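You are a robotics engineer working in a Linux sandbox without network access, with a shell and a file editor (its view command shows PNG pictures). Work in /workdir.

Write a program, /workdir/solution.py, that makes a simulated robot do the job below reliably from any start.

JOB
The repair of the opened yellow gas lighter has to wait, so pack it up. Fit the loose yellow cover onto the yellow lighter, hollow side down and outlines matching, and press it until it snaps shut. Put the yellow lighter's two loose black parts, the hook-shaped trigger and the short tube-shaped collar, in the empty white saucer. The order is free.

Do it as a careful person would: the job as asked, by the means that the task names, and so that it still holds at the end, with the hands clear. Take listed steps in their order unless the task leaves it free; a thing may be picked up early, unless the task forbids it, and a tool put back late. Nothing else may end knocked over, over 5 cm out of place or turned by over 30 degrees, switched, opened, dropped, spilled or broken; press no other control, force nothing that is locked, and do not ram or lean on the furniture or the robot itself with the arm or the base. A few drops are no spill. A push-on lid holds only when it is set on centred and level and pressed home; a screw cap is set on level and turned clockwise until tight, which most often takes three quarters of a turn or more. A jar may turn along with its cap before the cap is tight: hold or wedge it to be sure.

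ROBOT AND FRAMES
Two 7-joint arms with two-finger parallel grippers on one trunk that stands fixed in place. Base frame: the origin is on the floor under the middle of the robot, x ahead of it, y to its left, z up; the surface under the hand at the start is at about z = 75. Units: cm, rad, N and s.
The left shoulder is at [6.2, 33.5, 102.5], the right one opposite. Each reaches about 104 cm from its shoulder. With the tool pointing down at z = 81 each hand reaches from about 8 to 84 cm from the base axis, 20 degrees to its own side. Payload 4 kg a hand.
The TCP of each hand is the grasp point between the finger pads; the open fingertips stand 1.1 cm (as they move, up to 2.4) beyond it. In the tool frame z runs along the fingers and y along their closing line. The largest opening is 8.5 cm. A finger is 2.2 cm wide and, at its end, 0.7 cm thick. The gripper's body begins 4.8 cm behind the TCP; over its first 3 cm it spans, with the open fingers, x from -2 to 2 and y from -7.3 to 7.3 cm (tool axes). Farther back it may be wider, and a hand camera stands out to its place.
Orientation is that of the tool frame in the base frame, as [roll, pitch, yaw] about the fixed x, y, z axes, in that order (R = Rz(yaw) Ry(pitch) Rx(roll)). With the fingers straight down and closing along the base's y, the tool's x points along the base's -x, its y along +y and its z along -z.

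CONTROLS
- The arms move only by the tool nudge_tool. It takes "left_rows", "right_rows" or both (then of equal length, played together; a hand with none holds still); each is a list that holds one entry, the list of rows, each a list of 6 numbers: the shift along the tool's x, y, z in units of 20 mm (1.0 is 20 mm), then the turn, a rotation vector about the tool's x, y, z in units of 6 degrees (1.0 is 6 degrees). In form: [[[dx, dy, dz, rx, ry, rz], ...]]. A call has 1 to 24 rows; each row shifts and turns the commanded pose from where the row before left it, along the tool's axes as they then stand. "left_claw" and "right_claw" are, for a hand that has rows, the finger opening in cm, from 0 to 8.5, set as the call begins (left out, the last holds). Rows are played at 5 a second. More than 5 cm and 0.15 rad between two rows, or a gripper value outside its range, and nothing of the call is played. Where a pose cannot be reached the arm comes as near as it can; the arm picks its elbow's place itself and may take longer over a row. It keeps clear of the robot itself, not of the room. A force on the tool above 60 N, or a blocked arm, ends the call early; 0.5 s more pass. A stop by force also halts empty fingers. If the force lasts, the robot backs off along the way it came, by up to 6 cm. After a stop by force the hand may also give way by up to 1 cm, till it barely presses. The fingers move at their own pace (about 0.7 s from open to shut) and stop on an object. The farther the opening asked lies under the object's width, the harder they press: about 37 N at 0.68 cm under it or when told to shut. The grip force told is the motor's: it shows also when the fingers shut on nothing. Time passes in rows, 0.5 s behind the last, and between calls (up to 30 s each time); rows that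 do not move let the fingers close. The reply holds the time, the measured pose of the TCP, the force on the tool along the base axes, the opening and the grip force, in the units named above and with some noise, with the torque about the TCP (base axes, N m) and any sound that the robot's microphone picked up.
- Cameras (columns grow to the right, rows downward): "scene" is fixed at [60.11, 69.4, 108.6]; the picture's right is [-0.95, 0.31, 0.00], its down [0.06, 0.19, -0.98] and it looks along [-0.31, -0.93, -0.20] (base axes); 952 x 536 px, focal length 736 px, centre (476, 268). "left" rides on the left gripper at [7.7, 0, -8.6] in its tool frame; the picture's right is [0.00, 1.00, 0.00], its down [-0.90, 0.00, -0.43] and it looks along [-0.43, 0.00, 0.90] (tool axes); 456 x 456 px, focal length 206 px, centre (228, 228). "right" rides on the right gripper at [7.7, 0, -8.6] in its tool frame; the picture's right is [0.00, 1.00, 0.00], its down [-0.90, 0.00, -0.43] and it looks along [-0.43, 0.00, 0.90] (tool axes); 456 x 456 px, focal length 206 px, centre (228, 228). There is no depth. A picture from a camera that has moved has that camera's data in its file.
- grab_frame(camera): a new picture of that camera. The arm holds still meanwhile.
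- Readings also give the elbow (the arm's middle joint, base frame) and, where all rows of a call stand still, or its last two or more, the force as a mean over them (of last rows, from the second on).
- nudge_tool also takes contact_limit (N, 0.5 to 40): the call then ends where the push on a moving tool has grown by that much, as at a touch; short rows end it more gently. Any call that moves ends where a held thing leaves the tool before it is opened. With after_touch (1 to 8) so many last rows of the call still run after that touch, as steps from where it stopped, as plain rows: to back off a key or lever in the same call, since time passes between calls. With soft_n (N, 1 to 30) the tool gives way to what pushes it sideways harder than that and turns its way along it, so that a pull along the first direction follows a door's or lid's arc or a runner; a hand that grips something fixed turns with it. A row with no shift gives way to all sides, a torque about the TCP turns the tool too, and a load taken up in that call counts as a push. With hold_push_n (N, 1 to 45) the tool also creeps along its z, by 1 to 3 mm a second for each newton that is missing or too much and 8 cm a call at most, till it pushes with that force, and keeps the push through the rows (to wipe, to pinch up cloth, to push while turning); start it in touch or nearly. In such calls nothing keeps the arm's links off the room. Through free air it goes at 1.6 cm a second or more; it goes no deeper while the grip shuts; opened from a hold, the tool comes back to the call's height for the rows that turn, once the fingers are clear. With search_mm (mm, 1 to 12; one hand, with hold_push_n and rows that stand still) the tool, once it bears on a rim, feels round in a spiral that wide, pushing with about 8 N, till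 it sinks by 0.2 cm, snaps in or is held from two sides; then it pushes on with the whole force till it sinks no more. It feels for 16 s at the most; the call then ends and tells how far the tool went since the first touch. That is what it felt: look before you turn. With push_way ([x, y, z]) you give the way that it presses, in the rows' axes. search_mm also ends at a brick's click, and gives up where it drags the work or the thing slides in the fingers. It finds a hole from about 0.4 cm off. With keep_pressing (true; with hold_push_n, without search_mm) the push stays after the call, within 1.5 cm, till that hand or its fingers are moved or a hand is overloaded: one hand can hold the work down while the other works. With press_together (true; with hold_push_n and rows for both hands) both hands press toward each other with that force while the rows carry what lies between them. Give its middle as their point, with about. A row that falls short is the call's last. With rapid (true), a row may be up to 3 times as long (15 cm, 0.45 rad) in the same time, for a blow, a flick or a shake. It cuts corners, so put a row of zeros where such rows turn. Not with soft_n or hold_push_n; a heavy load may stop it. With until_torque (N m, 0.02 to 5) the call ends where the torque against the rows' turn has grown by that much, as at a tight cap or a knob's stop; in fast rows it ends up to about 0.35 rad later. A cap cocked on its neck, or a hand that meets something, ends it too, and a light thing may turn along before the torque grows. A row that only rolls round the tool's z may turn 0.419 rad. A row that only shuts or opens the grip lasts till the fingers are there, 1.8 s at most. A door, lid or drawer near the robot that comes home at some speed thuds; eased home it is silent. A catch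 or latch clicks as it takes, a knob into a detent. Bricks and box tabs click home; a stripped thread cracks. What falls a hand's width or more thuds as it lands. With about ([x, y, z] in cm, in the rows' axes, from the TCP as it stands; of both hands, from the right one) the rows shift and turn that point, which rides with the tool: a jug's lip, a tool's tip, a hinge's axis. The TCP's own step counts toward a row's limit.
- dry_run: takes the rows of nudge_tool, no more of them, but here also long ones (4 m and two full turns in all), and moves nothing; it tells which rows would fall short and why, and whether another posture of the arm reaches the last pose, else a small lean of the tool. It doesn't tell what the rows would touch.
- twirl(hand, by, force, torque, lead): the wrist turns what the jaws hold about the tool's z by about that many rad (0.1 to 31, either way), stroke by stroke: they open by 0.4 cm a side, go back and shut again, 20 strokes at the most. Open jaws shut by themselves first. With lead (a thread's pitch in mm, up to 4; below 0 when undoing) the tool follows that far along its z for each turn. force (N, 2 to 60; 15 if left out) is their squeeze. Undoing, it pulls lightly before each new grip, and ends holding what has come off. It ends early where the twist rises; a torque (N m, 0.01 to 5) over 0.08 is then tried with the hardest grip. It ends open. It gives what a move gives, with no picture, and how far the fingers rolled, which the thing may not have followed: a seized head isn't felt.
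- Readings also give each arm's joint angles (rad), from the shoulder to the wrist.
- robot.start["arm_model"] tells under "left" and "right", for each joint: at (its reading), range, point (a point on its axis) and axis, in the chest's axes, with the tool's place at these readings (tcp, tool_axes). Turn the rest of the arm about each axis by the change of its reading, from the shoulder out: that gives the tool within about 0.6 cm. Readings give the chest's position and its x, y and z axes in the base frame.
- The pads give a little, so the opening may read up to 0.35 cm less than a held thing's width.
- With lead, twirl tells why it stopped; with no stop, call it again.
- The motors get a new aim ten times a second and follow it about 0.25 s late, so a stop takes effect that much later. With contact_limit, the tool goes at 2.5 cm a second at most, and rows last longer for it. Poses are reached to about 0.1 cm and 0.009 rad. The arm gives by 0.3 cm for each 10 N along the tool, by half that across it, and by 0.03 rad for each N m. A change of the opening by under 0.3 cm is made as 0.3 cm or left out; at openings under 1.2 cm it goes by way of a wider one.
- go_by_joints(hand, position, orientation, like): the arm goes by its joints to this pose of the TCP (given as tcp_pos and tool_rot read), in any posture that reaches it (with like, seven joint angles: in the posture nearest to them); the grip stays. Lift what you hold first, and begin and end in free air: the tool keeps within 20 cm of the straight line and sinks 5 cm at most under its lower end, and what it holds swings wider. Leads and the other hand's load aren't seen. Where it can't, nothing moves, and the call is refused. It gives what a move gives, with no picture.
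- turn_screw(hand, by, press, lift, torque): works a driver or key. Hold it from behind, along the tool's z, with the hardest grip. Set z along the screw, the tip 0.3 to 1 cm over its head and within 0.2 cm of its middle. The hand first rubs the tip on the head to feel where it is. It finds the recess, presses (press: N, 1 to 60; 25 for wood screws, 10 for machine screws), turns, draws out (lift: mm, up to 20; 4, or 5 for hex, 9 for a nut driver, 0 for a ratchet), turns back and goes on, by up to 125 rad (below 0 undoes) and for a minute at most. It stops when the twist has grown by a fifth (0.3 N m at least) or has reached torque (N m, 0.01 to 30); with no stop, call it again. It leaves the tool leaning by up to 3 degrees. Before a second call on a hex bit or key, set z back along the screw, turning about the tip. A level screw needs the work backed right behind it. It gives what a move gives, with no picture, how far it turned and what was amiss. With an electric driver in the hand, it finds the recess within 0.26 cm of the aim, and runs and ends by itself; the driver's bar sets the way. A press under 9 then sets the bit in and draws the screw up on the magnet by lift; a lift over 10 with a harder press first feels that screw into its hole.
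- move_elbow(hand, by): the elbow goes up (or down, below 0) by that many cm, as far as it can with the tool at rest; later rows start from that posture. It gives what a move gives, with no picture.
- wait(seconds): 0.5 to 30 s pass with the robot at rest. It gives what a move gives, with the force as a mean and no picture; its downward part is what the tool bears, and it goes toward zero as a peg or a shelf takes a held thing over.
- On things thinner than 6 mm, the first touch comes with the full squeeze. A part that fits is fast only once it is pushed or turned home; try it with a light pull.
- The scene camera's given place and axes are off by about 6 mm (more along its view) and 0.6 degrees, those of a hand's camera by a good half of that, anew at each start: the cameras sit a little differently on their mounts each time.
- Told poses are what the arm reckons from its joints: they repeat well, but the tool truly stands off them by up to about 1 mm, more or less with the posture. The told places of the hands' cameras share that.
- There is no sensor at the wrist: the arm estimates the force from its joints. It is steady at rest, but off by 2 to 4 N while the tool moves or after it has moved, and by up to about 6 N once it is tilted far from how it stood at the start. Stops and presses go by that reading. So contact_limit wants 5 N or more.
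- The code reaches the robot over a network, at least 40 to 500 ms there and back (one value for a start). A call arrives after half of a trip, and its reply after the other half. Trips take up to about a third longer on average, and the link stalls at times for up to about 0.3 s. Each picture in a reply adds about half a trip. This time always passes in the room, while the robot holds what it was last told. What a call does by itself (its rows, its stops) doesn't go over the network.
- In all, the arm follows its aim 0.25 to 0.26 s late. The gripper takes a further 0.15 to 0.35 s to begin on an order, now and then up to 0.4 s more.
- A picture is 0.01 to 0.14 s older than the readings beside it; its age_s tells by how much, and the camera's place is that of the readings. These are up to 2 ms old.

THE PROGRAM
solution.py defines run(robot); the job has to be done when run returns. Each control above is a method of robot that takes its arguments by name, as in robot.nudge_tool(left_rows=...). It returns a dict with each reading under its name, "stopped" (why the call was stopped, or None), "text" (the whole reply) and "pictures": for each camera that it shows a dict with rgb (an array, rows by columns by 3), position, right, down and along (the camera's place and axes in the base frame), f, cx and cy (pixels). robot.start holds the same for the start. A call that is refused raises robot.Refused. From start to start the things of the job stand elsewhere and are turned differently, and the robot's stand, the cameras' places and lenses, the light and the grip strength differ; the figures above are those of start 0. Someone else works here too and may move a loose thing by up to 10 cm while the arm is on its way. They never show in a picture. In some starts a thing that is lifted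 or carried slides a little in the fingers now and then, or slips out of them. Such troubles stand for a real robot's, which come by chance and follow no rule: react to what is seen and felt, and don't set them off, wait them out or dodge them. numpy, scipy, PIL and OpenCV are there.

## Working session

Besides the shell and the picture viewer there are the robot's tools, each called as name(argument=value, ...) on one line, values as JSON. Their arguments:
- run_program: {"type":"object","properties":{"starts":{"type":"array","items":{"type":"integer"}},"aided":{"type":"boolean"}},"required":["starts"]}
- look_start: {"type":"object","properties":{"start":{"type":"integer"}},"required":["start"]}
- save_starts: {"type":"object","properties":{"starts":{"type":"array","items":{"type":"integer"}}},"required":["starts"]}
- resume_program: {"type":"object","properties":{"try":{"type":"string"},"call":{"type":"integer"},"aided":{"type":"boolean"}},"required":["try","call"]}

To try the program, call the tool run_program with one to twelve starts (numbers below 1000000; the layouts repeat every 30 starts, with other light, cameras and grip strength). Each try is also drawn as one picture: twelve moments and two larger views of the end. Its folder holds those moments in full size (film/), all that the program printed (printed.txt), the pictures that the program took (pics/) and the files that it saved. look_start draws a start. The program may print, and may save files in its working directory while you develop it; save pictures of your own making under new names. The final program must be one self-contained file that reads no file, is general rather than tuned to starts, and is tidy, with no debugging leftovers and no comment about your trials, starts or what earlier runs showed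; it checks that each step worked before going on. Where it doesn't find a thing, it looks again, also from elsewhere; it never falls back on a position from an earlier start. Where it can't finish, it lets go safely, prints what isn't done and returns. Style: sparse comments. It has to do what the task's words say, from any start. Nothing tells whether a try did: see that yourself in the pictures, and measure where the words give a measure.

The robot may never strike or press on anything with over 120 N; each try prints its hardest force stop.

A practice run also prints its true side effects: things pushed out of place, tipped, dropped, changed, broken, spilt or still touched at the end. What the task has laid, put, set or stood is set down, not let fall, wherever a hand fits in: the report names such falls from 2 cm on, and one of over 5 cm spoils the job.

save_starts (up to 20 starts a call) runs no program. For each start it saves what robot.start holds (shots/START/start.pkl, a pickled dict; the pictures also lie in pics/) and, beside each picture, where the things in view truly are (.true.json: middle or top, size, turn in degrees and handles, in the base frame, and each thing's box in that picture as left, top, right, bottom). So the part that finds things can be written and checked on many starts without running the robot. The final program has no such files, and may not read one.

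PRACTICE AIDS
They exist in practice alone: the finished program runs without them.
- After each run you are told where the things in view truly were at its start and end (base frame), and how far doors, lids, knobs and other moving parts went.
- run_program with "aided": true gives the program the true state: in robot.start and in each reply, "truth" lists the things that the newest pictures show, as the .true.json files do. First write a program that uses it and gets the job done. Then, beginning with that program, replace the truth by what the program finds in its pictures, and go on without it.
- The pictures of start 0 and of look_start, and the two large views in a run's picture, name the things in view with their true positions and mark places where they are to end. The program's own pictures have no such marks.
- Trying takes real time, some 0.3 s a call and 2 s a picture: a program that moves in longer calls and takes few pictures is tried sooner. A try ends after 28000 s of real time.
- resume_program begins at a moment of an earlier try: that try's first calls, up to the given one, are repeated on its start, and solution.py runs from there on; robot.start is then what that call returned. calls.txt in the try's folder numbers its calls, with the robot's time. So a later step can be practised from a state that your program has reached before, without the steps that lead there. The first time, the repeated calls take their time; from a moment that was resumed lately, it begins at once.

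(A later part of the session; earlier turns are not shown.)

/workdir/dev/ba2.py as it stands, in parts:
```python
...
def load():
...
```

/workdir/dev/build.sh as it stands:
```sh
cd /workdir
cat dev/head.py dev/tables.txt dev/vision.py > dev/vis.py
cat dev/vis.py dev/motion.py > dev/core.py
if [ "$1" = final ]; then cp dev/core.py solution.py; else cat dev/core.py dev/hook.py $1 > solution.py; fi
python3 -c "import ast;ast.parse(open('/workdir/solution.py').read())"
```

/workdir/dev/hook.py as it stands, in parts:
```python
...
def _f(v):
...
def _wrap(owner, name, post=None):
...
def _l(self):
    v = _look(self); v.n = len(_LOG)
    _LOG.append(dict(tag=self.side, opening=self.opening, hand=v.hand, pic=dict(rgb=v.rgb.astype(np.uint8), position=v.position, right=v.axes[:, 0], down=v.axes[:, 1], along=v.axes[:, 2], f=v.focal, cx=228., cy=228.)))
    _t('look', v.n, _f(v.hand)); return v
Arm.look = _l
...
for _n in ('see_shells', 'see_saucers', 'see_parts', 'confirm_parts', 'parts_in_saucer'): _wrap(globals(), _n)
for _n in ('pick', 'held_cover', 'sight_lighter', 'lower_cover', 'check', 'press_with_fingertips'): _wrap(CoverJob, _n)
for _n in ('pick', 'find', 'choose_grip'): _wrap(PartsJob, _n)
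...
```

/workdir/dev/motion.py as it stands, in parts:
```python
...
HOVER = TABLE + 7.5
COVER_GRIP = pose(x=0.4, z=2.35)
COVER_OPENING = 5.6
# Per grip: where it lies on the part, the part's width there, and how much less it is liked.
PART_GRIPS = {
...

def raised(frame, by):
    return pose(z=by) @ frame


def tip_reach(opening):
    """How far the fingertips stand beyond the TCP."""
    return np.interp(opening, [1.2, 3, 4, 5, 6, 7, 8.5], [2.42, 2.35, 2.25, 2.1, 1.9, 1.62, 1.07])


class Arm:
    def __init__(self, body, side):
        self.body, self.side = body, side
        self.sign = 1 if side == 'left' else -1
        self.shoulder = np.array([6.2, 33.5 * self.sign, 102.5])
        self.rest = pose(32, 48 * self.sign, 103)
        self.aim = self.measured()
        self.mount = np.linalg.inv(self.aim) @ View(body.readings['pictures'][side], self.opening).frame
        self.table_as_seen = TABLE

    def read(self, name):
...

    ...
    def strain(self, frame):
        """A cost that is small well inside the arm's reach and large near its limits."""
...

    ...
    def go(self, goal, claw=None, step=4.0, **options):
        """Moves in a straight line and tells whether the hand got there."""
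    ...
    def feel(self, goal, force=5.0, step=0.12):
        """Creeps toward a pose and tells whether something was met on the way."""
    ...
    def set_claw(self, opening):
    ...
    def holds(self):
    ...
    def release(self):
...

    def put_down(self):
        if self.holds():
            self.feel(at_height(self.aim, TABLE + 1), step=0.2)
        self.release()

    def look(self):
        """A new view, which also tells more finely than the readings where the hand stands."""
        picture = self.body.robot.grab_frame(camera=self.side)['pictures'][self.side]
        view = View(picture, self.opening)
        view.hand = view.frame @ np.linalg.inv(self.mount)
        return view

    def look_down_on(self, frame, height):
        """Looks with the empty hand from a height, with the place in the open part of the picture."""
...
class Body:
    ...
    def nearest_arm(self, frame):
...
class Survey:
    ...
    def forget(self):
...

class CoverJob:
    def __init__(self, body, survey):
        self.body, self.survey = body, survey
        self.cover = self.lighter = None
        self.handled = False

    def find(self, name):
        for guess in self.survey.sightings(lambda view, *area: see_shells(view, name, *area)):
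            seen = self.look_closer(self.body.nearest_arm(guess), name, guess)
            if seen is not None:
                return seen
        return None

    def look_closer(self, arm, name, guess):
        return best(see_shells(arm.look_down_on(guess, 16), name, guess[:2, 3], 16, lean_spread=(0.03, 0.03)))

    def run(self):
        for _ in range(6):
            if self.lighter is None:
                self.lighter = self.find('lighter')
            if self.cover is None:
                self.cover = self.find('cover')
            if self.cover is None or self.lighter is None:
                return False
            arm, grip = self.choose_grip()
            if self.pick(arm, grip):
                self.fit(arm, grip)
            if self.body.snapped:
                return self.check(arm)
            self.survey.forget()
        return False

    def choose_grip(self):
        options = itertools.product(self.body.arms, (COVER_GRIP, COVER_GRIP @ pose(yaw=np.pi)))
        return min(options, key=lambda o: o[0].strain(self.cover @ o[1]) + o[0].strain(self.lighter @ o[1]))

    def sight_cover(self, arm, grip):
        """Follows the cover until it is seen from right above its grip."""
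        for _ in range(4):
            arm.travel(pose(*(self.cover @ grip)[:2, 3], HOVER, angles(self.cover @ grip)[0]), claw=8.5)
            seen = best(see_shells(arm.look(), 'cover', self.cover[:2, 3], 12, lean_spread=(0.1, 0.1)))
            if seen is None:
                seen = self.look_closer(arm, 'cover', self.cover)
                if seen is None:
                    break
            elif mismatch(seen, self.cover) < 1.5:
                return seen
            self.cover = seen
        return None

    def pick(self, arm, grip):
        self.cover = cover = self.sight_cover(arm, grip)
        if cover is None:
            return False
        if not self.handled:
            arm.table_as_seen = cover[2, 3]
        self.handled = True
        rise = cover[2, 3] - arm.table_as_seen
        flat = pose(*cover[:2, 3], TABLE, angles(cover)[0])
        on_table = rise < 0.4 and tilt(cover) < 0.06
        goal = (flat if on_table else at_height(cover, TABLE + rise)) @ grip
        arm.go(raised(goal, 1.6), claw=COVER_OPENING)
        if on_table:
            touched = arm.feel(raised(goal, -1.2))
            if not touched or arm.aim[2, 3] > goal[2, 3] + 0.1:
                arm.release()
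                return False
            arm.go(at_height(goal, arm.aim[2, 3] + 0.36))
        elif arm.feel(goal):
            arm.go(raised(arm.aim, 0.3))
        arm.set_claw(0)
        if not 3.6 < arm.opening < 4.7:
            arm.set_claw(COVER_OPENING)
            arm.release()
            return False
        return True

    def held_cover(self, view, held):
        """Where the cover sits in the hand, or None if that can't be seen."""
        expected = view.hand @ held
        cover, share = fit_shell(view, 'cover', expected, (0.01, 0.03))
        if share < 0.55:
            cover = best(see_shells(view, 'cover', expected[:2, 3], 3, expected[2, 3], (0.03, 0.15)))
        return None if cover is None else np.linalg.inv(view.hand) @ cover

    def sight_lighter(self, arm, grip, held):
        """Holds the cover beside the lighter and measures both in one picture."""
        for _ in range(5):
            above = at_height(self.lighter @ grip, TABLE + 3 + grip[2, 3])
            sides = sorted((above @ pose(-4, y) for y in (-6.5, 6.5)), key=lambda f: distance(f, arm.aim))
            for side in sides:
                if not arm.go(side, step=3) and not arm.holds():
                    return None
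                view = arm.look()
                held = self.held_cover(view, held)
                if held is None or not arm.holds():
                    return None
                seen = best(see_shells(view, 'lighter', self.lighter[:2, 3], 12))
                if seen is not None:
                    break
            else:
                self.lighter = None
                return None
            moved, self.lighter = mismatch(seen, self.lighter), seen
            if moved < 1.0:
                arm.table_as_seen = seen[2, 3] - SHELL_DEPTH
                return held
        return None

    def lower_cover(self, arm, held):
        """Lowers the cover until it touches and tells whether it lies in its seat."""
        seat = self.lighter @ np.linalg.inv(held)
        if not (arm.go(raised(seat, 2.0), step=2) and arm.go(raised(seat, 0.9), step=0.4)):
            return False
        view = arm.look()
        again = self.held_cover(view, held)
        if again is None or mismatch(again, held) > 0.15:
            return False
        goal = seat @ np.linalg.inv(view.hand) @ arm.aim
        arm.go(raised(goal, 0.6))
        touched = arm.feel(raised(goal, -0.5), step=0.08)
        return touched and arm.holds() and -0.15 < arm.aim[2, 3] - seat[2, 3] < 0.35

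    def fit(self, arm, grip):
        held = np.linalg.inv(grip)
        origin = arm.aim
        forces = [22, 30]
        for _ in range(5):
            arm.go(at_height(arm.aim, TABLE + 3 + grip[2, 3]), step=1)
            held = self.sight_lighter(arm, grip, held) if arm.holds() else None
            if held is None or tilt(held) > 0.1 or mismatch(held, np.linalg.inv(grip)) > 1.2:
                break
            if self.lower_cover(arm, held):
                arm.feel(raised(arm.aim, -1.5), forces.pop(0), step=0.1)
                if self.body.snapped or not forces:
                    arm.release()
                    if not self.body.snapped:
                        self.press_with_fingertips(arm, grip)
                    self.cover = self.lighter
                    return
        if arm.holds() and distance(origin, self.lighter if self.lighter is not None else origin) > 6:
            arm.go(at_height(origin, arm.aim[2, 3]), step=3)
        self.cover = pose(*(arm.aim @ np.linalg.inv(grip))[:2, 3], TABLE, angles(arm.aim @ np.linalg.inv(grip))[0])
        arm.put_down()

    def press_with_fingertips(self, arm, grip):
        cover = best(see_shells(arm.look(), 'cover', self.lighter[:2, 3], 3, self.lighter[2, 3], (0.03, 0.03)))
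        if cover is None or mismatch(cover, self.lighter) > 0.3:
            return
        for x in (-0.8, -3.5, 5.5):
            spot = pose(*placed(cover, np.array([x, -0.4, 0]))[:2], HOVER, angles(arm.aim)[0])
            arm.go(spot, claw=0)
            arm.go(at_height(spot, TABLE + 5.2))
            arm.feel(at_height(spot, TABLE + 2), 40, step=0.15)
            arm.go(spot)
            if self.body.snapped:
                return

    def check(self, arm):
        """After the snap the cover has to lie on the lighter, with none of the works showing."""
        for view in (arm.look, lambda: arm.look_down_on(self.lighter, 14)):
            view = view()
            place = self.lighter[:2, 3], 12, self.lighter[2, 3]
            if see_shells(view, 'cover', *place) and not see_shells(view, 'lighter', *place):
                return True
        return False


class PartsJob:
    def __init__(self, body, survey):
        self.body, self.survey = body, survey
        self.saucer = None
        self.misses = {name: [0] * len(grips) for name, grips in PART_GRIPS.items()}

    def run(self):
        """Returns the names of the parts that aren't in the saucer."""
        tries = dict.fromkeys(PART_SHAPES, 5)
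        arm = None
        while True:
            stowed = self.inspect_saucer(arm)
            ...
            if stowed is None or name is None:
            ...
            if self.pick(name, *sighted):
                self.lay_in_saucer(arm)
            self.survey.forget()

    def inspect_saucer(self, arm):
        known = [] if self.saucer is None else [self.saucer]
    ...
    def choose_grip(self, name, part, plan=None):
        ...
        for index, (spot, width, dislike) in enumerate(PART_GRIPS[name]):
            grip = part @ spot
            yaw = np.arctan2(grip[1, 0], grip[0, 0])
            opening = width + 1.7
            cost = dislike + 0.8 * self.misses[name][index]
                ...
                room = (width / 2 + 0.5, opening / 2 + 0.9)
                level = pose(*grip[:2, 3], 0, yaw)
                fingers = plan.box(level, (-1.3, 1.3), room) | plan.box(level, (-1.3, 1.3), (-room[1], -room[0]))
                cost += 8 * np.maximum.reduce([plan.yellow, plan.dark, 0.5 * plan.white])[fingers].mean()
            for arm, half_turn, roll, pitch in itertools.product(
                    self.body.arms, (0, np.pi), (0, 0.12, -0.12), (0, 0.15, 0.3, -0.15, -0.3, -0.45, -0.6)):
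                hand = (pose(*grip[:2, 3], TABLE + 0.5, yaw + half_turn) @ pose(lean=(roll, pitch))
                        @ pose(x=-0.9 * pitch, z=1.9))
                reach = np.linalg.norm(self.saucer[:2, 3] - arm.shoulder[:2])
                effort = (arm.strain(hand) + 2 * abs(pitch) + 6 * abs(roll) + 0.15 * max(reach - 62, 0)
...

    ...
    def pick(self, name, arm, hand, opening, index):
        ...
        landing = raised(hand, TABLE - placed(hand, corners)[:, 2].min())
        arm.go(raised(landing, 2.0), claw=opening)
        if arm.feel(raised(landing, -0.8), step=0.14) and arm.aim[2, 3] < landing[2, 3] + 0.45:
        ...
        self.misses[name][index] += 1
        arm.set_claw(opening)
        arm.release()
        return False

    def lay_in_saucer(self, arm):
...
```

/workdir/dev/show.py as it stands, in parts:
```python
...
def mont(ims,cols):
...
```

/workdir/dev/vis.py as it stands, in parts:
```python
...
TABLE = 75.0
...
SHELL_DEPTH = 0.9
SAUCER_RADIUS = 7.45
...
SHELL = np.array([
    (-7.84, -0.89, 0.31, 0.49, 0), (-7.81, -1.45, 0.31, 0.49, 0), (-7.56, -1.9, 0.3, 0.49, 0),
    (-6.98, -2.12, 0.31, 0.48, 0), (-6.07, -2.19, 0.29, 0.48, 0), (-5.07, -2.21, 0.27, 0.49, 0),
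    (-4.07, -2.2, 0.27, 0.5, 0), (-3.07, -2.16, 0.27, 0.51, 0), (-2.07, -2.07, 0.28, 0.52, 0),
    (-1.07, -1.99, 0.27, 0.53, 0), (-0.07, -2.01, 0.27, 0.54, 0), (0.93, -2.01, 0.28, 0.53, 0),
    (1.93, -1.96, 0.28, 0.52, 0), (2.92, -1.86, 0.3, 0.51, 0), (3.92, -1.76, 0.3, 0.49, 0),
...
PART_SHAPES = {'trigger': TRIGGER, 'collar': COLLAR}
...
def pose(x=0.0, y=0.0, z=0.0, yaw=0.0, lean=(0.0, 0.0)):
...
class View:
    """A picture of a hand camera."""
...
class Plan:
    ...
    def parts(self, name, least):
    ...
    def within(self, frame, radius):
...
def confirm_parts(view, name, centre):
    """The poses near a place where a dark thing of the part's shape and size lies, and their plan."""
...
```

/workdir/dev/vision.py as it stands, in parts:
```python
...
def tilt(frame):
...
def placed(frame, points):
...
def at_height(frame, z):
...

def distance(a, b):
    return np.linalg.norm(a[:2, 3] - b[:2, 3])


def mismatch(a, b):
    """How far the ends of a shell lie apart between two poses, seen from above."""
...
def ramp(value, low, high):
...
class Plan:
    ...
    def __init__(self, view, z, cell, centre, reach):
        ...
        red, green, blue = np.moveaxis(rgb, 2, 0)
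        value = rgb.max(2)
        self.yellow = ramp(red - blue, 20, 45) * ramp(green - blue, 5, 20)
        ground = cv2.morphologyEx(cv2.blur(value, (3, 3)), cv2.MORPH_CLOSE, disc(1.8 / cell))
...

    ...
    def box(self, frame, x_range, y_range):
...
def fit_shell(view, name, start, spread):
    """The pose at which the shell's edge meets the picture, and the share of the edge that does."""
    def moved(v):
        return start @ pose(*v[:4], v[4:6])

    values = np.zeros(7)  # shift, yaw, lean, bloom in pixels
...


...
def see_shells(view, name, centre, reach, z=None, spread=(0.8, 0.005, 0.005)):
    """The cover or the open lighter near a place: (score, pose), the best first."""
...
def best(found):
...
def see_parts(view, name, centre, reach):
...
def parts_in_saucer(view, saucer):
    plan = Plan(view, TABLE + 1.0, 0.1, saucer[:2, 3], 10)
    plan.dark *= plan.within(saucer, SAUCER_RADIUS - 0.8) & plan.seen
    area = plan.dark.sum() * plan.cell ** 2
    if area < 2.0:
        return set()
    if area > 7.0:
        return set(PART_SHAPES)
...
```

```bash
cd /workdir; grep -n "^go.*-> False" runs/010_start1/trace.txt | grep -v contact_limit | cut -c1-220; cat > dev/t7.py <<'E'
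import sys,pickle,re,glob
sys.path.insert(0,'/workdir/dev')
from vis import *
from show import mont
L=pickle.load(open(sys.argv[1]+'/log.pkl','rb')); name=sys.argv[2]; c=np.array([float(sys.argv[3]),float(sys.argv[4])]); ims=[]
for i in sys.argv[5:]:
    e=L[int(i)]; v=View(e['pic'],e['opening'])
    fr,plan=confirm_parts(v,name,c)
    print(i,v.table_level,len(fr),{n:[(round(float(s),2),f[:2,3].round(1).tolist()) for s,f in plan.parts(n,0.5)] for n in PART_SHAPES})
    _, blobs = cv2.connectedComponents(((plan.dark > 0.5) & plan.seen).astype(np.uint8))
    print('  area',np.isin(blobs, blobs[plan.within(pose(*c), 1.0) & (blobs > 0)]).sum() * plan.cell ** 2)
    ims+= [e['pic']['rgb'][...,::-1].copy(), cv2.resize(np.dstack([255*plan.dark,255*plan.dark,255*plan.dark*plan.seen+80*~plan.seen]).astype(np.uint8)[::-1,::-1].transpose(1,0,2).copy(),(456,456))]
cv2.imwrite('/workdir/dev/v.png',mont(ims,4))
E
python3 dev/t7.py runs/010_start6 trigger 44.6 -1.7 36 52
```

```text
114:go (left <32.00 48.00 103.00 y0.0 l0.0,0.0>)  -> False t136 z102.93 o8.53 g0 F[-1.2, 0.2, -0.8]   
36 112.0 0 {'trigger': [(0.57, [44.9, -1.6])], 'collar': []}
  area 2.6000000000000005
52 114.0 1 {'trigger': [(0.62, [44.8, -1.6])], 'collar': [(0.5, [44.6, -1.7])]}
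  area 2.880000000000001
```

View /workdir/dev/v.png

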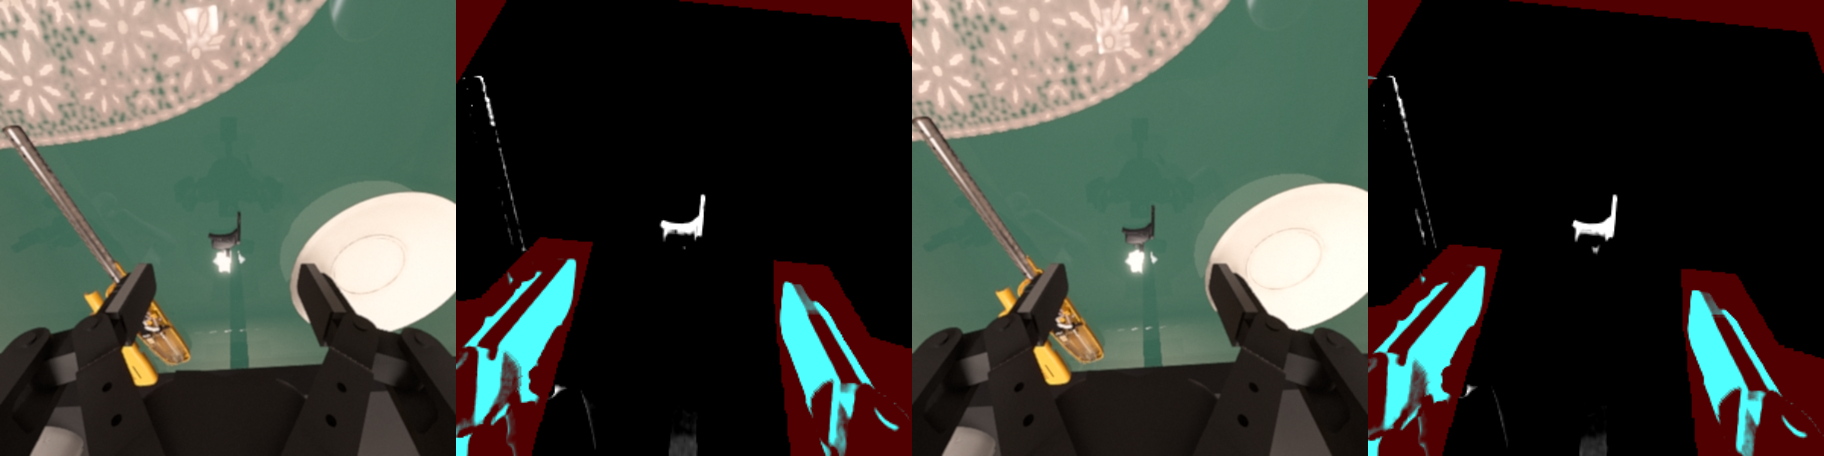

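```bash
cd /workdir; cp dev/motion.py dev/motion_v1.py; cp dev/vision.py dev/vision_v1.py; python3 - <<'E'
s=open('dev/vision.py').read()
def rep(a,b):
    global s
    assert s.count(a)==1,(a,s.count(a)); s=s.replace(a,b)
rep('''def distance(a, b):''','''def raised(frame, by):
    return pose(z=by) @ frame


def levelled(frame, z):
    return pose(*frame[:2, 3], z, np.arctan2(frame[1, 0], frame[0, 0]))


def distance(a, b):''')
rep('''        value = rgb.max(2)
        self.yellow''','''        self.value = value = rgb.max(2)
        self.yellow''')
rep('''    """The pose at which the shell's edge meets the picture, and the share of the edge that does."""''',
'''    """The pose at which the shell's edge meets the picture, and the share of the edge that does.

    The spread tells how unsure the height, roll and pitch of the starting pose are.
    """''')
rep('''    plan.dark *= plan.within(saucer, SAUCER_RADIUS - 0.8) & plan.seen
    area = plan.dark.sum() * plan.cell ** 2
    if area < 2.0:
        return set()
    if area > 7.0:''','''    inside = plan.within(saucer, SAUCER_RADIUS - 0.8) & plan.seen
    plan.dark = inside * ramp(plan.value / np.median(plan.value[inside]), 0.65, 0.5)
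    area = plan.dark.sum() * plan.cell ** 2
    if area < 2.0:
        return set()
    if area > 7.0:''')
open('dev/vision.py','w').write(s)

s=open('dev/motion.py').read()
head=s[:s.index('class CoverJob')]; parts=s[s.index('class PartsJob'):]
s=head
rep('''COVER_GRIP = pose(x=0.4, z=2.35)
COVER_OPENING = 5.6
''','''CARRY = TABLE + 5.3
COVER_GRIP = pose(x=0.4, z=2.25)
COVER_WIDTH, COVER_OPENING = 4.2, 5.6
# The two bars beside the cover's finger hole: where they lie and how wide they are.
COVER_BARS = [(pose(2.3, -1.33, yaw=0.08), 1.15), (pose(2.3, 2.07), 0.35)]
LIGHTER_WITH_BARREL = np.float32([(19.5 if x > 7 else x, y) for x, y in SHELL[:, :2]])
''')
rep('''def raised(frame, by):
    return pose(z=by) @ frame


''','')
rep('''    return np.interp(opening, [1.2, 3, 4, 5, 6, 7, 8.5], [2.42, 2.35, 2.25, 2.1, 1.9, 1.62, 1.07])
''','''    return np.interp(opening, [1.2, 3, 4, 5, 6, 7, 8.5], [2.42, 2.35, 2.25, 2.1, 1.9, 1.62, 1.07])


def fingertips(hand, *openings):
    """Points along the edges of both fingertips at these openings."""
    return placed(hand, np.array([(x, side * (opening / 2 + y), -tip_reach(opening)) for opening in openings
                                  for x in (-1.1, 0, 1.1) for y in (0, 0.7) for side in (1, -1)]))
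''')
rep("        self.table_as_seen = TABLE\n","        self.camera_rise = 0.0\n")
rep('''    def put_down(self):
        if self.holds():
            self.feel(at_height(self.aim, TABLE + 1), step=0.2)
        self.release()
''','''    def put_down(self):
        self.feel(at_height(self.aim, TABLE + 1), step=0.2)
        self.release()

    def let_go(self):
        if self.holds():
            self.put_down()
        else:
            self.release()
''')
rep('''        view.hand = view.frame @ np.linalg.inv(self.mount)
''','''        self.aim = view.frame @ np.linalg.inv(self.mount)
        view.position += self.camera_rise * self.aim[:3, 2]
''')
head=s
cover='''class CoverJob:
    def __init__(self, body, survey):
        self.body, self.survey = body, survey
        self.cover = self.lighter = self.home = None
        self.arm = self.flip = None
        self.pressed = False
        self.misses = 0

    @property
    def grip(self):
        return COVER_GRIP @ self.flip

    def run(self):
        """Tells whether the cover has snapped onto the lighter."""
        for _ in range(25):
            if self.lighter is None:
                self.lighter = self.find('lighter')
            if self.cover is None:
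                self.cover = self.find('cover')
            if self.cover is None or self.lighter is None:
                return False
            self.choose_grip()
            if self.sight_cover():
                self.next_step()
            if self.body.snapped:
                return self.check()
            self.survey.forget()
        return False

    def next_step(self):
        cover = self.cover
        in_seat = mismatch(cover, self.lighter) < 0.6 and tilt(cover) < 0.07 and 0.5 < cover[2, 3] - TABLE < 1.4
        blocked = self.clearance(cover @ self.grip, COVER_WIDTH, COVER_OPENING) < -0.2
        if in_seat and not self.pressed:
            self.press_with_fingertips()
        elif blocked or self.misses % 3 == 2:
            self.pull_clear()
        elif self.pick():
            self.fit()

    def find(self, name):
        for guess in self.survey.sightings(lambda view, *area: see_shells(view, name, *area)):
            seen = self.look_closer(self.body.nearest_arm(guess), name, guess)
            if seen is not None:
                return seen
        return None

    def look_closer(self, arm, name, guess):
        lean = 0.1 if name == 'cover' else 0.005
        return best(see_shells(arm.look_down_on(guess, 16), name, guess[:2, 3], 16, spread=(0.8, lean, lean)))

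    def choose_grip(self):
        def effort(option):
            arm, flip = option
            return (arm is not self.arm) + sum(arm.strain(f @ COVER_GRIP @ flip) for f in (self.cover, self.lighter))

        self.arm, self.flip = min(itertools.product(self.body.arms, (pose(), pose(yaw=np.pi))), key=effort)

    def over_lighter(self, points):
        local = placed(np.linalg.inv(self.lighter), points)[:, :2].tolist()
        return np.array([cv2.pointPolygonTest(LIGHTER_WITH_BARREL, point, True) > -0.3 for point in local])

    def clearance(self, hand, *openings):
        """How far the fingertips would stay above the table and the lighter."""
        tips = fingertips(hand, *openings)
        return (tips[:, 2] - TABLE - SHELL_DEPTH * self.over_lighter(tips)).min()

    def sight_cover(self):
        """Follows the cover until it is seen from right above its grip."""
        for _ in range(4):
            self.arm.travel(levelled(self.cover @ self.grip, HOVER), claw=8.5)
            seen = best(see_shells(self.arm.look(), 'cover', self.cover[:2, 3], 12, spread=(0.8, 0.1, 0.1)))
            if seen is not None and mismatch(seen, self.cover) < 1.5:
                self.take_sighting(seen)
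                return True
            self.cover = self.look_closer(self.arm, 'cover', self.cover) if seen is None else seen
            if self.cover is None:
                break
        return False

    def take_sighting(self, cover):
        """A level cover away from the lighter lies on the table, which tells the camera's true height."""
        apart = not self.over_lighter(placed(cover, SHELL[:, :3])).any()
        rise = self.arm.camera_rise + TABLE - cover[2, 3]
        if apart and tilt(cover) < 0.05 and abs(rise) < 1.2:
            self.arm.camera_rise = rise
        if tilt(cover) < 0.06 and abs(rise - self.arm.camera_rise) < 0.35:
            cover = levelled(cover, TABLE)
        self.cover = cover
        if self.home is None:
            self.home = levelled(cover, TABLE)

    def pick(self):
        arm, goal = self.arm, self.cover @ self.grip
        arm.go(raised(goal, 1.6), claw=COVER_OPENING)
        # The tips come down as the fingers close, so the hand backs off by as much from a touch.
        travel = tip_reach(COVER_WIDTH) - tip_reach(COVER_OPENING)
        on_table = self.cover[2, 3] == TABLE
        if arm.feel(raised(goal, -1.2 if on_table else -0.1)):
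            arm.go(at_height(goal, arm.aim[2, 3] + travel))
        if arm.aim[2, 3] < goal[2, 3] + 0.35:
            arm.set_claw(0)
            if arm.holds() and abs(arm.opening - COVER_WIDTH) < 0.5:
                self.pressed, self.misses = False, 0
                return True
        self.misses += 1
        arm.go(arm.aim, claw=COVER_OPENING)
        arm.release()
        return False

    def pull_clear(self):
        """Where the fingers can't get round the cover, takes it back to its place by one of its bars."""
        options = []
        for bar, width in COVER_BARS:
            pinch = pose(z=tip_reach(width)) @ self.flip
            hand = levelled(self.cover @ bar, (self.cover @ bar)[2, 3]) @ pinch
            outward = abs((np.linalg.inv(self.lighter) @ hand)[1, 3])
            room = min(self.clearance(hand, width, width + 1.1), 0) + 0.05 * outward
            options.append((room, hand, bar @ pinch, width))
        _, hand, grip, width = max(options, key=lambda option: option[0])
        arm = self.arm
        arm.go(raised(hand, 2.0), claw=width + 1.1)
        if arm.feel(raised(hand, -0.6)):
            arm.go(at_height(hand, arm.aim[2, 3] + 0.08))
        arm.set_claw(0)
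        if arm.go(at_height(arm.aim, CARRY), step=1) and arm.go(at_height(self.home @ grip, CARRY), step=3):
            arm.put_down()
        else:
            arm.release()
        self.cover = levelled(arm.aim @ np.linalg.inv(grip), TABLE)
        self.misses += 1

    def fit(self):
        arm = self.arm
        for _ in range(4):
            arm.go(at_height(arm.aim, CARRY), step=1)
            held = self.sight_both() if arm.holds() else None
            if held is None:
                break
            if self.lower_cover(held):
                arm.feel(raised(arm.aim, -1.5), force=22, step=0.1)
                arm.release()
                self.cover = self.lighter
                return
        if arm.holds() and arm.go(at_height(arm.aim, CARRY), step=1):
            arm.go(at_height(self.home @ self.grip, CARRY), step=3)
        self.cover = levelled(arm.aim @ np.linalg.inv(self.grip), TABLE)
        arm.let_go()

    def held_cover(self, view):
        """Where the cover sits in the hand, or None if it isn't seen to sit well."""
        expected, spread = self.arm.aim @ np.linalg.inv(self.grip), (0.3, 0.006, 0.03)
        guesses = [expected] + [seen for _, seen in see_shells(view, 'cover', expected[:2, 3], 2, expected[2, 3])]
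        starts = [expected @ levelled(np.linalg.inv(expected) @ guess, 0) for guess in guesses]
        cover, share = max((fit_shell(view, 'cover', start, spread) for start in starts), key=lambda fit: fit[1])
        held = np.linalg.inv(self.arm.aim) @ cover
        return held if share > 0.38 and tilt(held) < 0.1 and mismatch(cover, expected) < 1.2 else None

    def sight_both(self):
        """Holds the cover beside the lighter and measures both in one picture."""
        arm = self.arm
        for _ in range(5):
            above = levelled(self.lighter @ self.grip, CARRY)
            for side in sorted((above @ pose(-4, y) for y in (-6.5, 6.5)), key=lambda f: distance(f, arm.aim)):
                arm.go(side, step=3)
                if not arm.holds():
                    return None
                view = arm.look()
                held = self.held_cover(view)
                if held is None or not arm.holds():
                    return None
                seen = best(see_shells(view, 'lighter', self.lighter[:2, 3], 12, spread=(0.07, 0.005, 0.005)))
                if seen is not None:
                    break
            else:
                self.lighter = None
                return None
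            moved, self.lighter = mismatch(seen, self.lighter), seen
            if moved < 1.0:
                return held
        return None

    def lower_cover(self, held):
        """Lowers the cover until it touches and tells whether it lies in its seat."""
        arm, seat = self.arm, self.lighter @ np.linalg.inv(held)
        if not (arm.go(raised(seat, 1.1), step=1.5) and arm.holds()):
            return False
        view = arm.look()
        cover, share = fit_shell(view, 'cover', arm.aim @ held, (0.1, 0.006, 0.02))
        if share < 0.28 or mismatch(cover, arm.aim @ held) > 0.15:
            return False
        arm.go(raised(seat, 0.7))
        touched = arm.feel(raised(seat, -0.5), step=0.08)
        return touched and arm.holds() and -0.2 < arm.aim[2, 3] - seat[2, 3] < 0.5

    def press_with_fingertips(self):
        self.pressed = True
        spot = levelled(self.cover @ pose(-0.8, -0.4) @ self.flip, HOVER)
        self.arm.go(spot, claw=0)
        self.arm.go(at_height(spot, TABLE + 5.2))
        for force in (30, 40):
            if not self.body.snapped:
                self.arm.feel(at_height(spot, TABLE + 2), force, step=0.15)
        self.arm.go(spot)

    def check(self):
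        """After the snap the cover has to lie on the lighter, with none of the works showing."""
        place = self.lighter[:2, 3], 12, self.lighter[2, 3]
        for height in (10, 16):
            view = self.arm.look_down_on(self.lighter, height)
            if see_shells(view, 'cover', *place) and not see_shells(view, 'lighter', *place):
                return True
        return False


'''
s=parts
rep('''        self.saucer = None
''','''        self.saucer = None
        self.last_places = {name: [] for name in PART_SHAPES}
''')
rep("dict.fromkeys(PART_SHAPES, 5)","dict.fromkeys(PART_SHAPES, 8)")
rep('''                self.lay_in_saucer(arm)
            self.survey.forget()
''','''                self.lay_in_saucer(arm)
            self.last_places[name] = [levelled(arm.aim, TABLE)]
            self.survey.forget()
''')
rep('''            grip = part @ spot
            yaw = np.arctan2(grip[1, 0], grip[0, 0])
''','''            grip = levelled(part @ spot, TABLE + 0.5)
''')
rep('''                level = pose(*grip[:2, 3], 0, yaw)
                fingers = plan.box(level, (-1.3, 1.3), room) | plan.box(level, (-1.3, 1.3), (-room[1], -room[0]))
''','''                fingers = plan.box(grip, (-1.3, 1.3), room) | plan.box(grip, (-1.3, 1.3), (-room[1], -room[0]))
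''')
rep('''                hand = (pose(*grip[:2, 3], TABLE + 0.5, yaw + half_turn) @ pose(lean=(roll, pitch))
                        @ pose(x=-0.9 * pitch, z=1.9))
''','''                hand = grip @ pose(yaw=half_turn) @ pose(lean=(roll, pitch)) @ pose(x=-0.9 * pitch, z=1.9)
''')
a=s.index("    def find(self, name):"); b=s.index("        arm.go(raised(landing, 2.0), claw=opening)")
s=s[:a]+'''    def outside_saucer(self, frames):
        return (frame for frame in frames if distance(frame, self.saucer) > SAUCER_RADIUS - 1)

    def look_at(self, name, part, arm, hand):
        """Looks for a part from right above its grip and, failing that, from higher up."""
        arm.travel(at_height(hand, HOVER), claw=8.5)
        frames, plan = confirm_parts(arm.look(), name, part[:2, 3])
        if not list(self.outside_saucer(frames)):
            frames, plan = confirm_parts(arm.look_down_on(part, 15), name, part[:2, 3])
        return next(self.outside_saucer(frames), None), plan

    def find(self, name):
        """Follows sightings of a part until a close look shows it where it was expected."""
        sightings = self.survey.sightings(lambda view, *area: see_parts(view, name, *area))
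        for part in self.outside_saucer(itertools.chain(self.last_places[name], sightings)):
            grip = self.choose_grip(name, part)
            for _ in range(4):
                arm, hand = grip[:2]
                seen, plan = self.look_at(name, part, arm, hand)
                if seen is None:
                    break
                grip = self.choose_grip(name, seen, plan)
                if grip[0] is arm and distance(seen, part) < 1.5:
                    return grip
                part = seen
        return None

    def pick(self, name, arm, hand, opening, index):
        landing = raised(hand, TABLE - fingertips(hand, opening)[:, 2].min())
        arm.go(at_height(landing, HOVER), claw=opening)
'''+s[b:]
rep("        arm.go(raised(landing, 2.0), claw=opening)","        arm.go(raised(landing, 2.0))")
rep('''        arm.set_claw(opening)
        arm.release()
''','''        arm.release()
''')
rep('''                break
        arm.put_down()
''','''                break
        arm.let_go()
''')
open('dev/motion.py','w').write(head+cover+s)

s=open('dev/hook.py').read()
s=s.replace("hand=v.hand","hand=self.aim").replace("_f(v.hand)","_f(self.aim)")
s=s.replace("('pick', 'held_cover', 'sight_lighter', 'lower_cover', 'check', 'press_with_fingertips'): _wrap(CoverJob, _n)","('pick', 'held_cover', 'sight_both', 'lower_cover', 'check', 'press_with_fingertips', 'pull_clear', 'clearance', 'take_sighting'): _wrap(CoverJob, _n, lambda j, *a: '| %s %s rise%.2f' % (j.arm.side, 'flip' if j.flip[0, 0] < 0 else '', j.arm.camera_rise))")
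open('dev/hook.py','w').write(s)
E
cat > dev/sum.py <<'E'
import sys,re,glob
for d in sorted(glob.glob(f'/workdir/runs/{sys.argv[1]}_start*'),key=lambda p:int(p.split('start')[-1])):
    out=[]; L=open(d+'/trace.txt').read().split('\n'); seat=None; prev=None
    for i,l in enumerate(L):
        res=l.split('->')[-1].split('|')[0].strip()
        if l.startswith('pick'):
            w=l.split(); out.append(('C' if '|' in l else w[2][:2])+('L' if 'left' in l else 'R')+('f' if 'flip' in l else '')+('' if res=='True' else '!MISS'))
        if l.startswith('sight_both') and res=='None': out.append('!nosight')
        if l.startswith('pull_clear'): out.append('PULL')
        if l.startswith('press_with'): out.append('TIPS')
        if l.startswith('go') and "'step': '1.50'" in l: seat=float(l.split('<')[1].split()[2])-1.1
        if l.startswith('go') and "'step': '0.08'" in l: out.append('gap%.2f'%(float(re.search(r' z([\d.]+) ',res).group(1))-seat))
        if l.startswith('lower_cover'):
            seat=None
            if res!='True': out.append('!noseat')
        if l.startswith('go') and re.search(r"'contact_limit': '[1-4]\d'",l): out.append('p'+re.search(r"'contact_limit': '(\d+)'",l).group(1))
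        if l.startswith(('go','set_claw')) and ' snap' in res: out.append('SNAP')
        if l.startswith('go') and 'left the tool' in res: out.append('!SLIP')
        elif l.startswith('go') and res.startswith('False') and 'contact_limit' not in l: out.append('!short')
        if l.startswith('check') and res!='True': out.append('!check')
        if l.startswith('parts_in_saucer'): out.append('['+''.join(sorted(x[0] for x in re.findall(r"'(\w+)'",res)))+']')
        if l.startswith('confirm_parts') and res.startswith('(()'): out.append('x')
    print(d.split('start')[-1],' '.join(out),'pics',sum(l.startswith('look') for l in L))
E
sh dev/build.sh; python3 -c "
import sys; sys.path.insert(0,'dev'); import core"
```

```text
(no output)
```

run_program(starts=[2,5,6,7,9,10], aided=true)

```text
start 2: the program ran to its end; ended at 194 s after 111 calls; force stops 0; side effects: none; picture: runs/013_start2/film.png
truly, at the start (base frame, cm): gas lighter middle [38.1, 5.5, 75.7], turned 0.0 degrees; lighter trigger middle [24.5, -11.2, 75.4], turned -25.0 degrees; parts saucer middle [39.4, -30.6, 76.0], turned -164.0 degrees; lighter collar middle [69.0, -6.6, 75.9], turned -174.0 degrees; lighter cover middle [37.5, 18.7, 75.5], turned -90.0 degrees; tape roll middle [62.2, 29.5, 76.3], turned -70.0 degrees; lace mat middle [65.0, 5.0, 75.0], its own corners [[52.6, 22.3, 75.0], [52.6, -12.4, 75.0], [77.4, -12.4, 75.0], [77.4, 22.3, 75.0]], 100% lying open; nozzle insulator middle [58.7, -0.5, 75.4], turned -62.0 degrees; ignition wire middle [35.5, 5.8, 76.1]; gas hose middle [34.8, 5.5, 75.6]; yellow lighter igniter button middle [32.7, 6.1, 75.9], slid to -0.0 (shut 0.0, open 0.4); yellow lighter gas lever middle [31.6, 5.1, 76.1], slid to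 -0.0 (shut 0.0, open 0.4); yellow lighter flame lever middle [30.7, 3.8, 75.9], turned to 0.0 degrees (shut -14.0, open 14.0); small screwdriver middle [62.5, -5.7, 75.8], turned 51.0 degrees; case screw middle [71.6, 0.4, 75.2], turned -117.0 degrees; spare slide catch middle [76.0, 7.4, 75.3], turned 16.0 degrees
truly, at the end (base frame, cm): gas lighter middle [38.2, 5.5, 75.7], turned 0.0 degrees; lighter trigger middle [39.8, -32.8, 76.0], turned -99.0 degrees; parts saucer middle [39.4, -30.6, 76.0], turned -164.0 degrees; lighter collar middle [39.3, -29.2, 76.4], turned -172.0 degrees; pliers middle [54.8, 51.2, 75.8], turned -22.0 degrees; tweezers middle [55.5, 42.6, 75.4], turned -8.0 degrees; tweezer arm middle [55.0, 43.1, 75.4], turned to -0.0 degrees (shut 0.0, open 4.0); candle snuffer middle [53.6, -56.7, 76.6], turned -78.0 degrees; tape roll middle [62.2, 29.5, 76.3], turned -70.0 degrees; can cap middle [75.0, -48.0, 91.1], turned 110.0 degrees
truly, parts that move: yellow lighter igniter button slides from 0 (shut) to 4 (open) mm: -0 at the start, -0 to -0 on the way, -0 at the end; yellow lighter gas lever slides from 0 (shut) to 4 (open) mm: -0 at the start, -0 to -0 on the way, -0 at the end; yellow lighter flame lever turns from -14 (shut) to 14 (open) degrees: 0 at the start, 0 to 0 on the way, 0 at the end; tweezer arm turns from 0 (shut) to 4 (open) degrees: -0 at the start, -0 to -0 on the way, -0 at the end
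pictures 28

start 5: the program ran to its end; ended at 187 s after 100 calls; force stops 0; side effects: none; picture: runs/013_start5/film.png
truly, at the start (base frame, cm): gas lighter middle [43.1, 5.5, 75.7], turned 0.0 degrees; lighter trigger middle [39.4, -7.7, 75.4], turned 110.0 degrees; parts saucer middle [40.0, -40.4, 76.0], turned 164.0 degrees; lighter collar middle [74.0, -6.6, 75.9], turned -174.0 degrees; lighter cover middle [42.5, 18.7, 75.5], turned -90.0 degrees; ignition wire middle [40.5, 5.8, 76.1]; gas hose middle [39.8, 5.5, 75.6]; yellow lighter igniter button middle [37.7, 6.1, 75.9], slid to -0.0 (shut 0.0, open 0.4); yellow lighter gas lever middle [36.6, 5.1, 76.1], slid to -0.0 (shut 0.0, open 0.4); yellow lighter flame lever middle [35.7, 3.8, 75.9], turned to 0.0 degrees (shut -14.0, open 14.0); tape roll middle [67.2, 29.5, 76.3], turned -70.0 degrees; lace mat middle [70.0, 5.0, 75.0], its own corners [[57.6, 22.3, 75.0], [57.6, -12.4, 75.0], [82.4, -12.4, 75.0], [82.4, 22.3, 75.0]], 100% lying open; small screwdriver middle [67.5, -5.7, 75.8], turned 51.0 degrees; tweezers middle [60.5, 42.6, 75.4], turned -8.0 degrees; tweezer arm middle [60.0, 43.1, 75.4], turned to -0.0 degrees (shut 0.0, open 4.0); spare slide catch middle [81.0, 7.4, 75.3], turned 16.0 degrees
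truly, at the end (base frame, cm): gas lighter middle [43.1, 5.4, 75.7], turned 0.0 degrees; lighter trigger middle [39.5, -42.0, 76.0], turned 67.0 degrees; parts saucer middle [39.9, -40.5, 76.0], turned 164.0 degrees; lighter collar middle [40.2, -38.9, 76.4], turned 171.0 degrees; pliers middle [59.8, 51.2, 75.8], turned -22.0 degrees; candle snuffer middle [58.6, -56.7, 76.6], turned -78.0 degrees
truly, parts that move: yellow lighter igniter button slides from 0 (shut) to 4 (open) mm: -0 at the start, -0 to -0 on the way, -0 at the end; yellow lighter gas lever slides from 0 (shut) to 4 (open) mm: -0 at the start, -0 to -0 on the way, -0 at the end; yellow lighter flame lever turns from -14 (shut) to 14 (open) degrees: 0 at the start, 0 to 0 on the way, 0 at the end; tweezer arm turns from 0 (shut) to 4 (open) degrees: -0 at the start, -0 to -0 on the way, -0 at the end
pictures 26

start 6: the program ran to its end; ended at 277 s after 132 calls; force stops 0; side effects: none; picture: runs/013_start6/film.png
truly, at the start (base frame, cm): gas lighter middle [41.3, 9.2, 75.7], turned 13.0 degrees; lighter trigger middle [44.7, -1.7, 75.4], turned -108.0 degrees; parts saucer middle [40.2, -14.5, 76.0], turned -11.0 degrees; lighter collar middle [74.0, -1.6, 75.9], turned -174.0 degrees; lighter cover middle [42.5, 23.7, 75.5], turned -90.0 degrees; ignition wire middle [38.7, 8.9, 76.1]; gas hose middle [38.0, 8.4, 75.6]; spare screw middle [66.5, 26.4, 75.2], turned -133.0 degrees; yellow lighter gas lever middle [35.0, 7.4, 76.1], slid to -0.0 (shut 0.0, open 0.4); yellow lighter flame lever middle [34.4, 5.9, 75.9], turned to 0.0 degrees (shut -14.0, open 14.0); tape roll middle [67.2, 34.5, 76.3], turned -70.0 degrees; small screwdriver middle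 [67.5, -0.7, 75.8], turned 51.0 degrees; nozzle insulator middle [63.7, 4.5, 75.4], turned -62.0 degrees; lace mat middle [70.0, 10.0, 75.0], its own corners [[57.6, 27.3, 75.0], [57.6, -7.4, 75.0], [82.4, -7.4, 75.0], [82.4, 27.3, 75.0]], 100% lying open; tweezers middle [60.5, 47.6, 75.4], turned -8.0 degrees; tweezer arm middle [60.0, 48.1, 75.4], turned to -0.0 degrees (shut 0.0, open 4.0)
truly, at the end (base frame, cm): gas lighter middle [41.4, 9.2, 75.7], turned 12.0 degrees; lighter trigger middle [40.6, -15.9, 76.0], turned -70.0 degrees; parts saucer middle [40.2, -14.6, 76.0], turned -11.0 degrees; lighter collar middle [39.1, -12.8, 76.4], turned -151.0 degrees; candle snuffer middle [58.6, -51.7, 76.6], turned -78.0 degrees; tweezers middle [60.5, 47.6, 75.4], turned -8.0 degrees; pliers middle [59.8, 56.2, 75.8], turned -22.0 degrees
truly, parts that move: yellow lighter gas lever slides from 0 (shut) to 4 (open) mm: -0 at the start, -0 to -0 on the way, -0 at the end; yellow lighter flame lever turns from -14 (shut) to 14 (open) degrees: 0 at the start, 0 to 0 on the way, 0 at the end; tweezer arm turns from 0 (shut) to 4 (open) degrees: -0 at the start, -0 to -0 on the way, -0 at the end; yellow lighter igniter button slides from 0 (shut) to 4 (open) mm: -0 at the start, -0 to -0 on the way, -0 at the end
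pictures 36

start 7: the program ran to its end; ended at 228 s after 122 calls; force stops 0; side effects: none; picture: runs/013_start7/film.png
truly, at the start (base frame, cm): gas lighter middle [45.1, -8.4, 75.7], turned 50.0 degrees; lighter trigger middle [34.9, 13.0, 75.4], turned -163.0 degrees; parts saucer middle [49.0, -35.0, 76.0], turned 93.0 degrees; lighter collar middle [74.0, -6.6, 75.9], turned -174.0 degrees; lighter cover middle [42.5, 18.7, 75.5], turned -90.0 degrees; yellow lighter flame lever middle [41.6, -15.2, 75.9], turned to 0.0 degrees (shut -14.0, open 14.0); yellow lighter gas lever middle [41.2, -13.7, 76.1], slid to -0.0 (shut 0.0, open 0.4); yellow lighter igniter button middle [41.1, -12.1, 75.9], slid to -0.0 (shut 0.0, open 0.4); gas hose middle [43.0, -11.0, 75.6]; ignition wire middle [43.2, -10.2, 76.1]; tape roll middle [67.2, 29.5, 76.3], turned -70.0 degrees; nozzle insulator middle [63.7, -0.5, 75.4], turned -62.0 degrees; lace mat middle [70.0, 5.0, 75.0], its own corners [[57.6, 22.3, 75.0], [57.6, -12.4, 75.0], [82.4, -12.4, 75.0], [82.4, 22.3, 75.0]], 100% lying open; tweezers middle [60.5, 42.6, 75.4], turned -8.0 degrees; small screwdriver middle [67.5, -5.7, 75.8], turned 51.0 degrees; tweezer arm middle [60.0, 43.1, 75.4], turned to -0.0 degrees (shut 0.0, open 4.0)
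truly, at the end (base frame, cm): gas lighter middle [45.1, -8.5, 75.7], turned 50.0 degrees; lighter trigger middle [48.5, -36.8, 76.0], turned 74.0 degrees; parts saucer middle [48.9, -35.3, 76.0], turned 93.0 degrees; lighter collar middle [48.8, -33.5, 76.4], turned 179.0 degrees; pliers middle [59.8, 51.2, 75.8], turned -22.0 degrees; tweezers middle [60.5, 42.6, 75.4], turned -8.0 degrees; candle snuffer middle [58.6, -56.7, 76.6], turned -78.0 degrees; tweezer arm middle [60.0, 43.1, 75.4], turned to -0.0 degrees (shut 0.0, open 4.0); lighter cover middle [41.5, -12.8, 76.4], turned 50.0 degrees
truly, parts that move: yellow lighter flame lever turns from -14 (shut) to 14 (open) degrees: 0 at the start, 0 to 0 on the way, 0 at the end; yellow lighter gas lever slides from 0 (shut) to 4 (open) mm: -0 at the start, -0 to -0 on the way, -0 at the end; yellow lighter igniter button slides from 0 (shut) to 4 (open) mm: -0 at the start, -0 to -0 on the way, -0 at the end; tweezer arm turns from 0 (shut) to 4 (open) degrees: -0 at the start, -0 to -0 on the way, -0 at the end; spray bottle trigger turns from 0 (shut) to 20 (open) degrees: -0 at the start, -0 to -0 on the way, -0 at the end
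pictures 33

start 9: the program ran to its end; ended at 185 s after 100 calls; force stops 0; side effects: none; picture: runs/013_start9/film.png
truly, at the start (base frame, cm): gas lighter middle [48.1, 5.5, 75.7], turned 0.0 degrees; lighter trigger middle [53.3, -7.2, 75.4], turned 35.0 degrees; parts saucer middle [47.3, -23.6, 76.0], turned 62.0 degrees; lighter collar middle [79.0, -6.6, 75.9], turned -174.0 degrees; lighter cover middle [47.5, 18.7, 75.5], turned -90.0 degrees; ignition wire middle [45.5, 5.8, 76.1]; gas hose middle [44.8, 5.5, 75.6]; yellow lighter igniter button middle [42.7, 6.1, 75.9], slid to -0.0 (shut 0.0, open 0.4); yellow lighter gas lever middle [41.6, 5.1, 76.1], slid to -0.0 (shut 0.0, open 0.4); yellow lighter flame lever middle [40.7, 3.8, 75.9], turned to 0.0 degrees (shut -14.0, open 14.0); tape roll middle [72.2, 29.5, 76.3], turned -70.0 degrees; lace mat middle [75.0, 5.0, 75.0], its own corners [[62.6, 22.3, 75.0], [62.6, -12.4, 75.0], [87.4, -12.4, 75.0], [87.4, 22.3, 75.0]], 100% lying open; tweezers middle [65.5, 42.6, 75.4], turned -8.0 degrees; small screwdriver middle [72.5, -5.7, 75.8], turned 51.0 degrees; tweezer arm middle [65.0, 43.1, 75.4], turned to -0.0 degrees (shut 0.0, open 4.0); tape tile middle [78.5, 37.5, 75.1], turned -82.0 degrees
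truly, at the end (base frame, cm): gas lighter middle [48.1, 5.4, 75.7], turned 0.0 degrees; lighter trigger middle [47.0, -24.9, 76.0], turned 92.0 degrees; parts saucer middle [47.3, -23.6, 76.0], turned 62.0 degrees; lighter collar middle [45.6, -21.6, 76.4], turned -163.0 degrees; pliers middle [64.8, 51.2, 75.8], turned -22.0 degrees; tweezers middle [65.5, 42.6, 75.4], turned -8.0 degrees; tweezer arm middle [65.0, 43.1, 75.4], turned to -0.0 degrees (shut 0.0, open 4.0)
truly, parts that move: yellow lighter igniter button slides from 0 (shut) to 4 (open) mm: -0 at the start, -0 to -0 on the way, -0 at the end; yellow lighter gas lever slides from 0 (shut) to 4 (open) mm: -0 at the start, -0 to -0 on the way, -0 at the end; yellow lighter flame lever turns from -14 (shut) to 14 (open) degrees: 0 at the start, 0 to 0 on the way, 0 at the end; tweezer arm turns from 0 (shut) to 4 (open) degrees: -0 at the start, -0 to -0 on the way, -0 at the end
pictures 26

start 10: the program ran to its end; ended at 213 s after 113 calls; force stops 0; side effects: none; picture: runs/013_start10/film.png
truly, at the start (base frame, cm): gas lighter middle [38.1, 15.5, 75.7], turned 0.0 degrees; lighter trigger middle [38.6, 1.0, 75.4], turned -133.0 degrees; parts saucer middle [37.1, -29.2, 76.0], turned 34.0 degrees; lighter collar middle [69.0, 3.4, 75.9], turned -174.0 degrees; tape roll middle [62.2, 39.5, 76.3], turned -70.0 degrees; lighter cover middle [37.5, 28.7, 75.5], turned -90.0 degrees; lace mat middle [65.0, 15.0, 75.0], its own corners [[52.6, 32.3, 75.0], [52.6, -2.4, 75.0], [77.4, -2.4, 75.0], [77.4, 32.3, 75.0]], 100% lying open; small screwdriver middle [62.5, 4.3, 75.8], turned 51.0 degrees; can cap middle [75.0, -38.0, 91.1], turned 110.0 degrees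; tape tile middle [68.5, 47.5, 75.1], turned -82.0 degrees; tweezers middle [55.5, 52.6, 75.4], turned -8.0 degrees; tweezer arm middle [55.0, 53.1, 75.4], turned to -0.0 degrees (shut 0.0, open 4.0); ignition wire middle [35.5, 15.8, 76.1]; spare slide catch middle [76.0, 17.4, 75.3], turned 16.0 degrees; butane can middle [75.0, -38.0, 82.8], turned 110.0 degrees; candle snuffer middle [53.6, -46.7, 76.6], turned -78.0 degrees
truly, at the end (base frame, cm): gas lighter middle [38.1, 15.5, 75.7], turned 0.0 degrees; lighter trigger middle [36.5, -31.6, 76.2], turned -178.0 degrees; parts saucer middle [37.1, -29.2, 76.0], turned 33.0 degrees; lighter collar middle [37.1, -27.8, 76.4], turned -172.0 degrees; candle snuffer middle [53.6, -46.7, 76.6], turned -78.0 degrees; tweezers middle [55.5, 52.6, 75.4], turned -8.0 degrees; tweezer arm middle [55.0, 53.1, 75.4], turned to -0.0 degrees (shut 0.0, open 4.0); pliers middle [54.8, 61.2, 75.8], turned -22.0 degrees; spray bottle trigger middle [69.7, -60.1, 97.5], turned to -0.0 degrees (shut 0.0, open 20.0); sponge middle [63.0, -51.0, 76.6]; tape roll middle [62.2, 39.5, 76.3], turned -70.0 degrees; lighter cover middle [32.5, 15.5, 76.4], turned 0.0 degrees
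truly, parts that move: tweezer arm turns from 0 (shut) to 4 (open) degrees: -0 at the start, -0 to -0 on the way, -0 at the end; spray bottle trigger turns from 0 (shut) to 20 (open) degrees: -0 at the start, -0 to -0 on the way, -0 at the end; yellow lighter gas lever slides from 0 (shut) to 4 (open) mm: -0 at the start, -0 to -0 on the way, -0 at the end; yellow lighter flame lever turns from -14 (shut) to 14 (open) degrees: 0 at the start, 0 to 0 on the way, 0 at the end; yellow lighter igniter button slides from 0 (shut) to 4 (open) mm: -0 at the start, -0 to -0 on the way, -0 at the end
pictures 29
```

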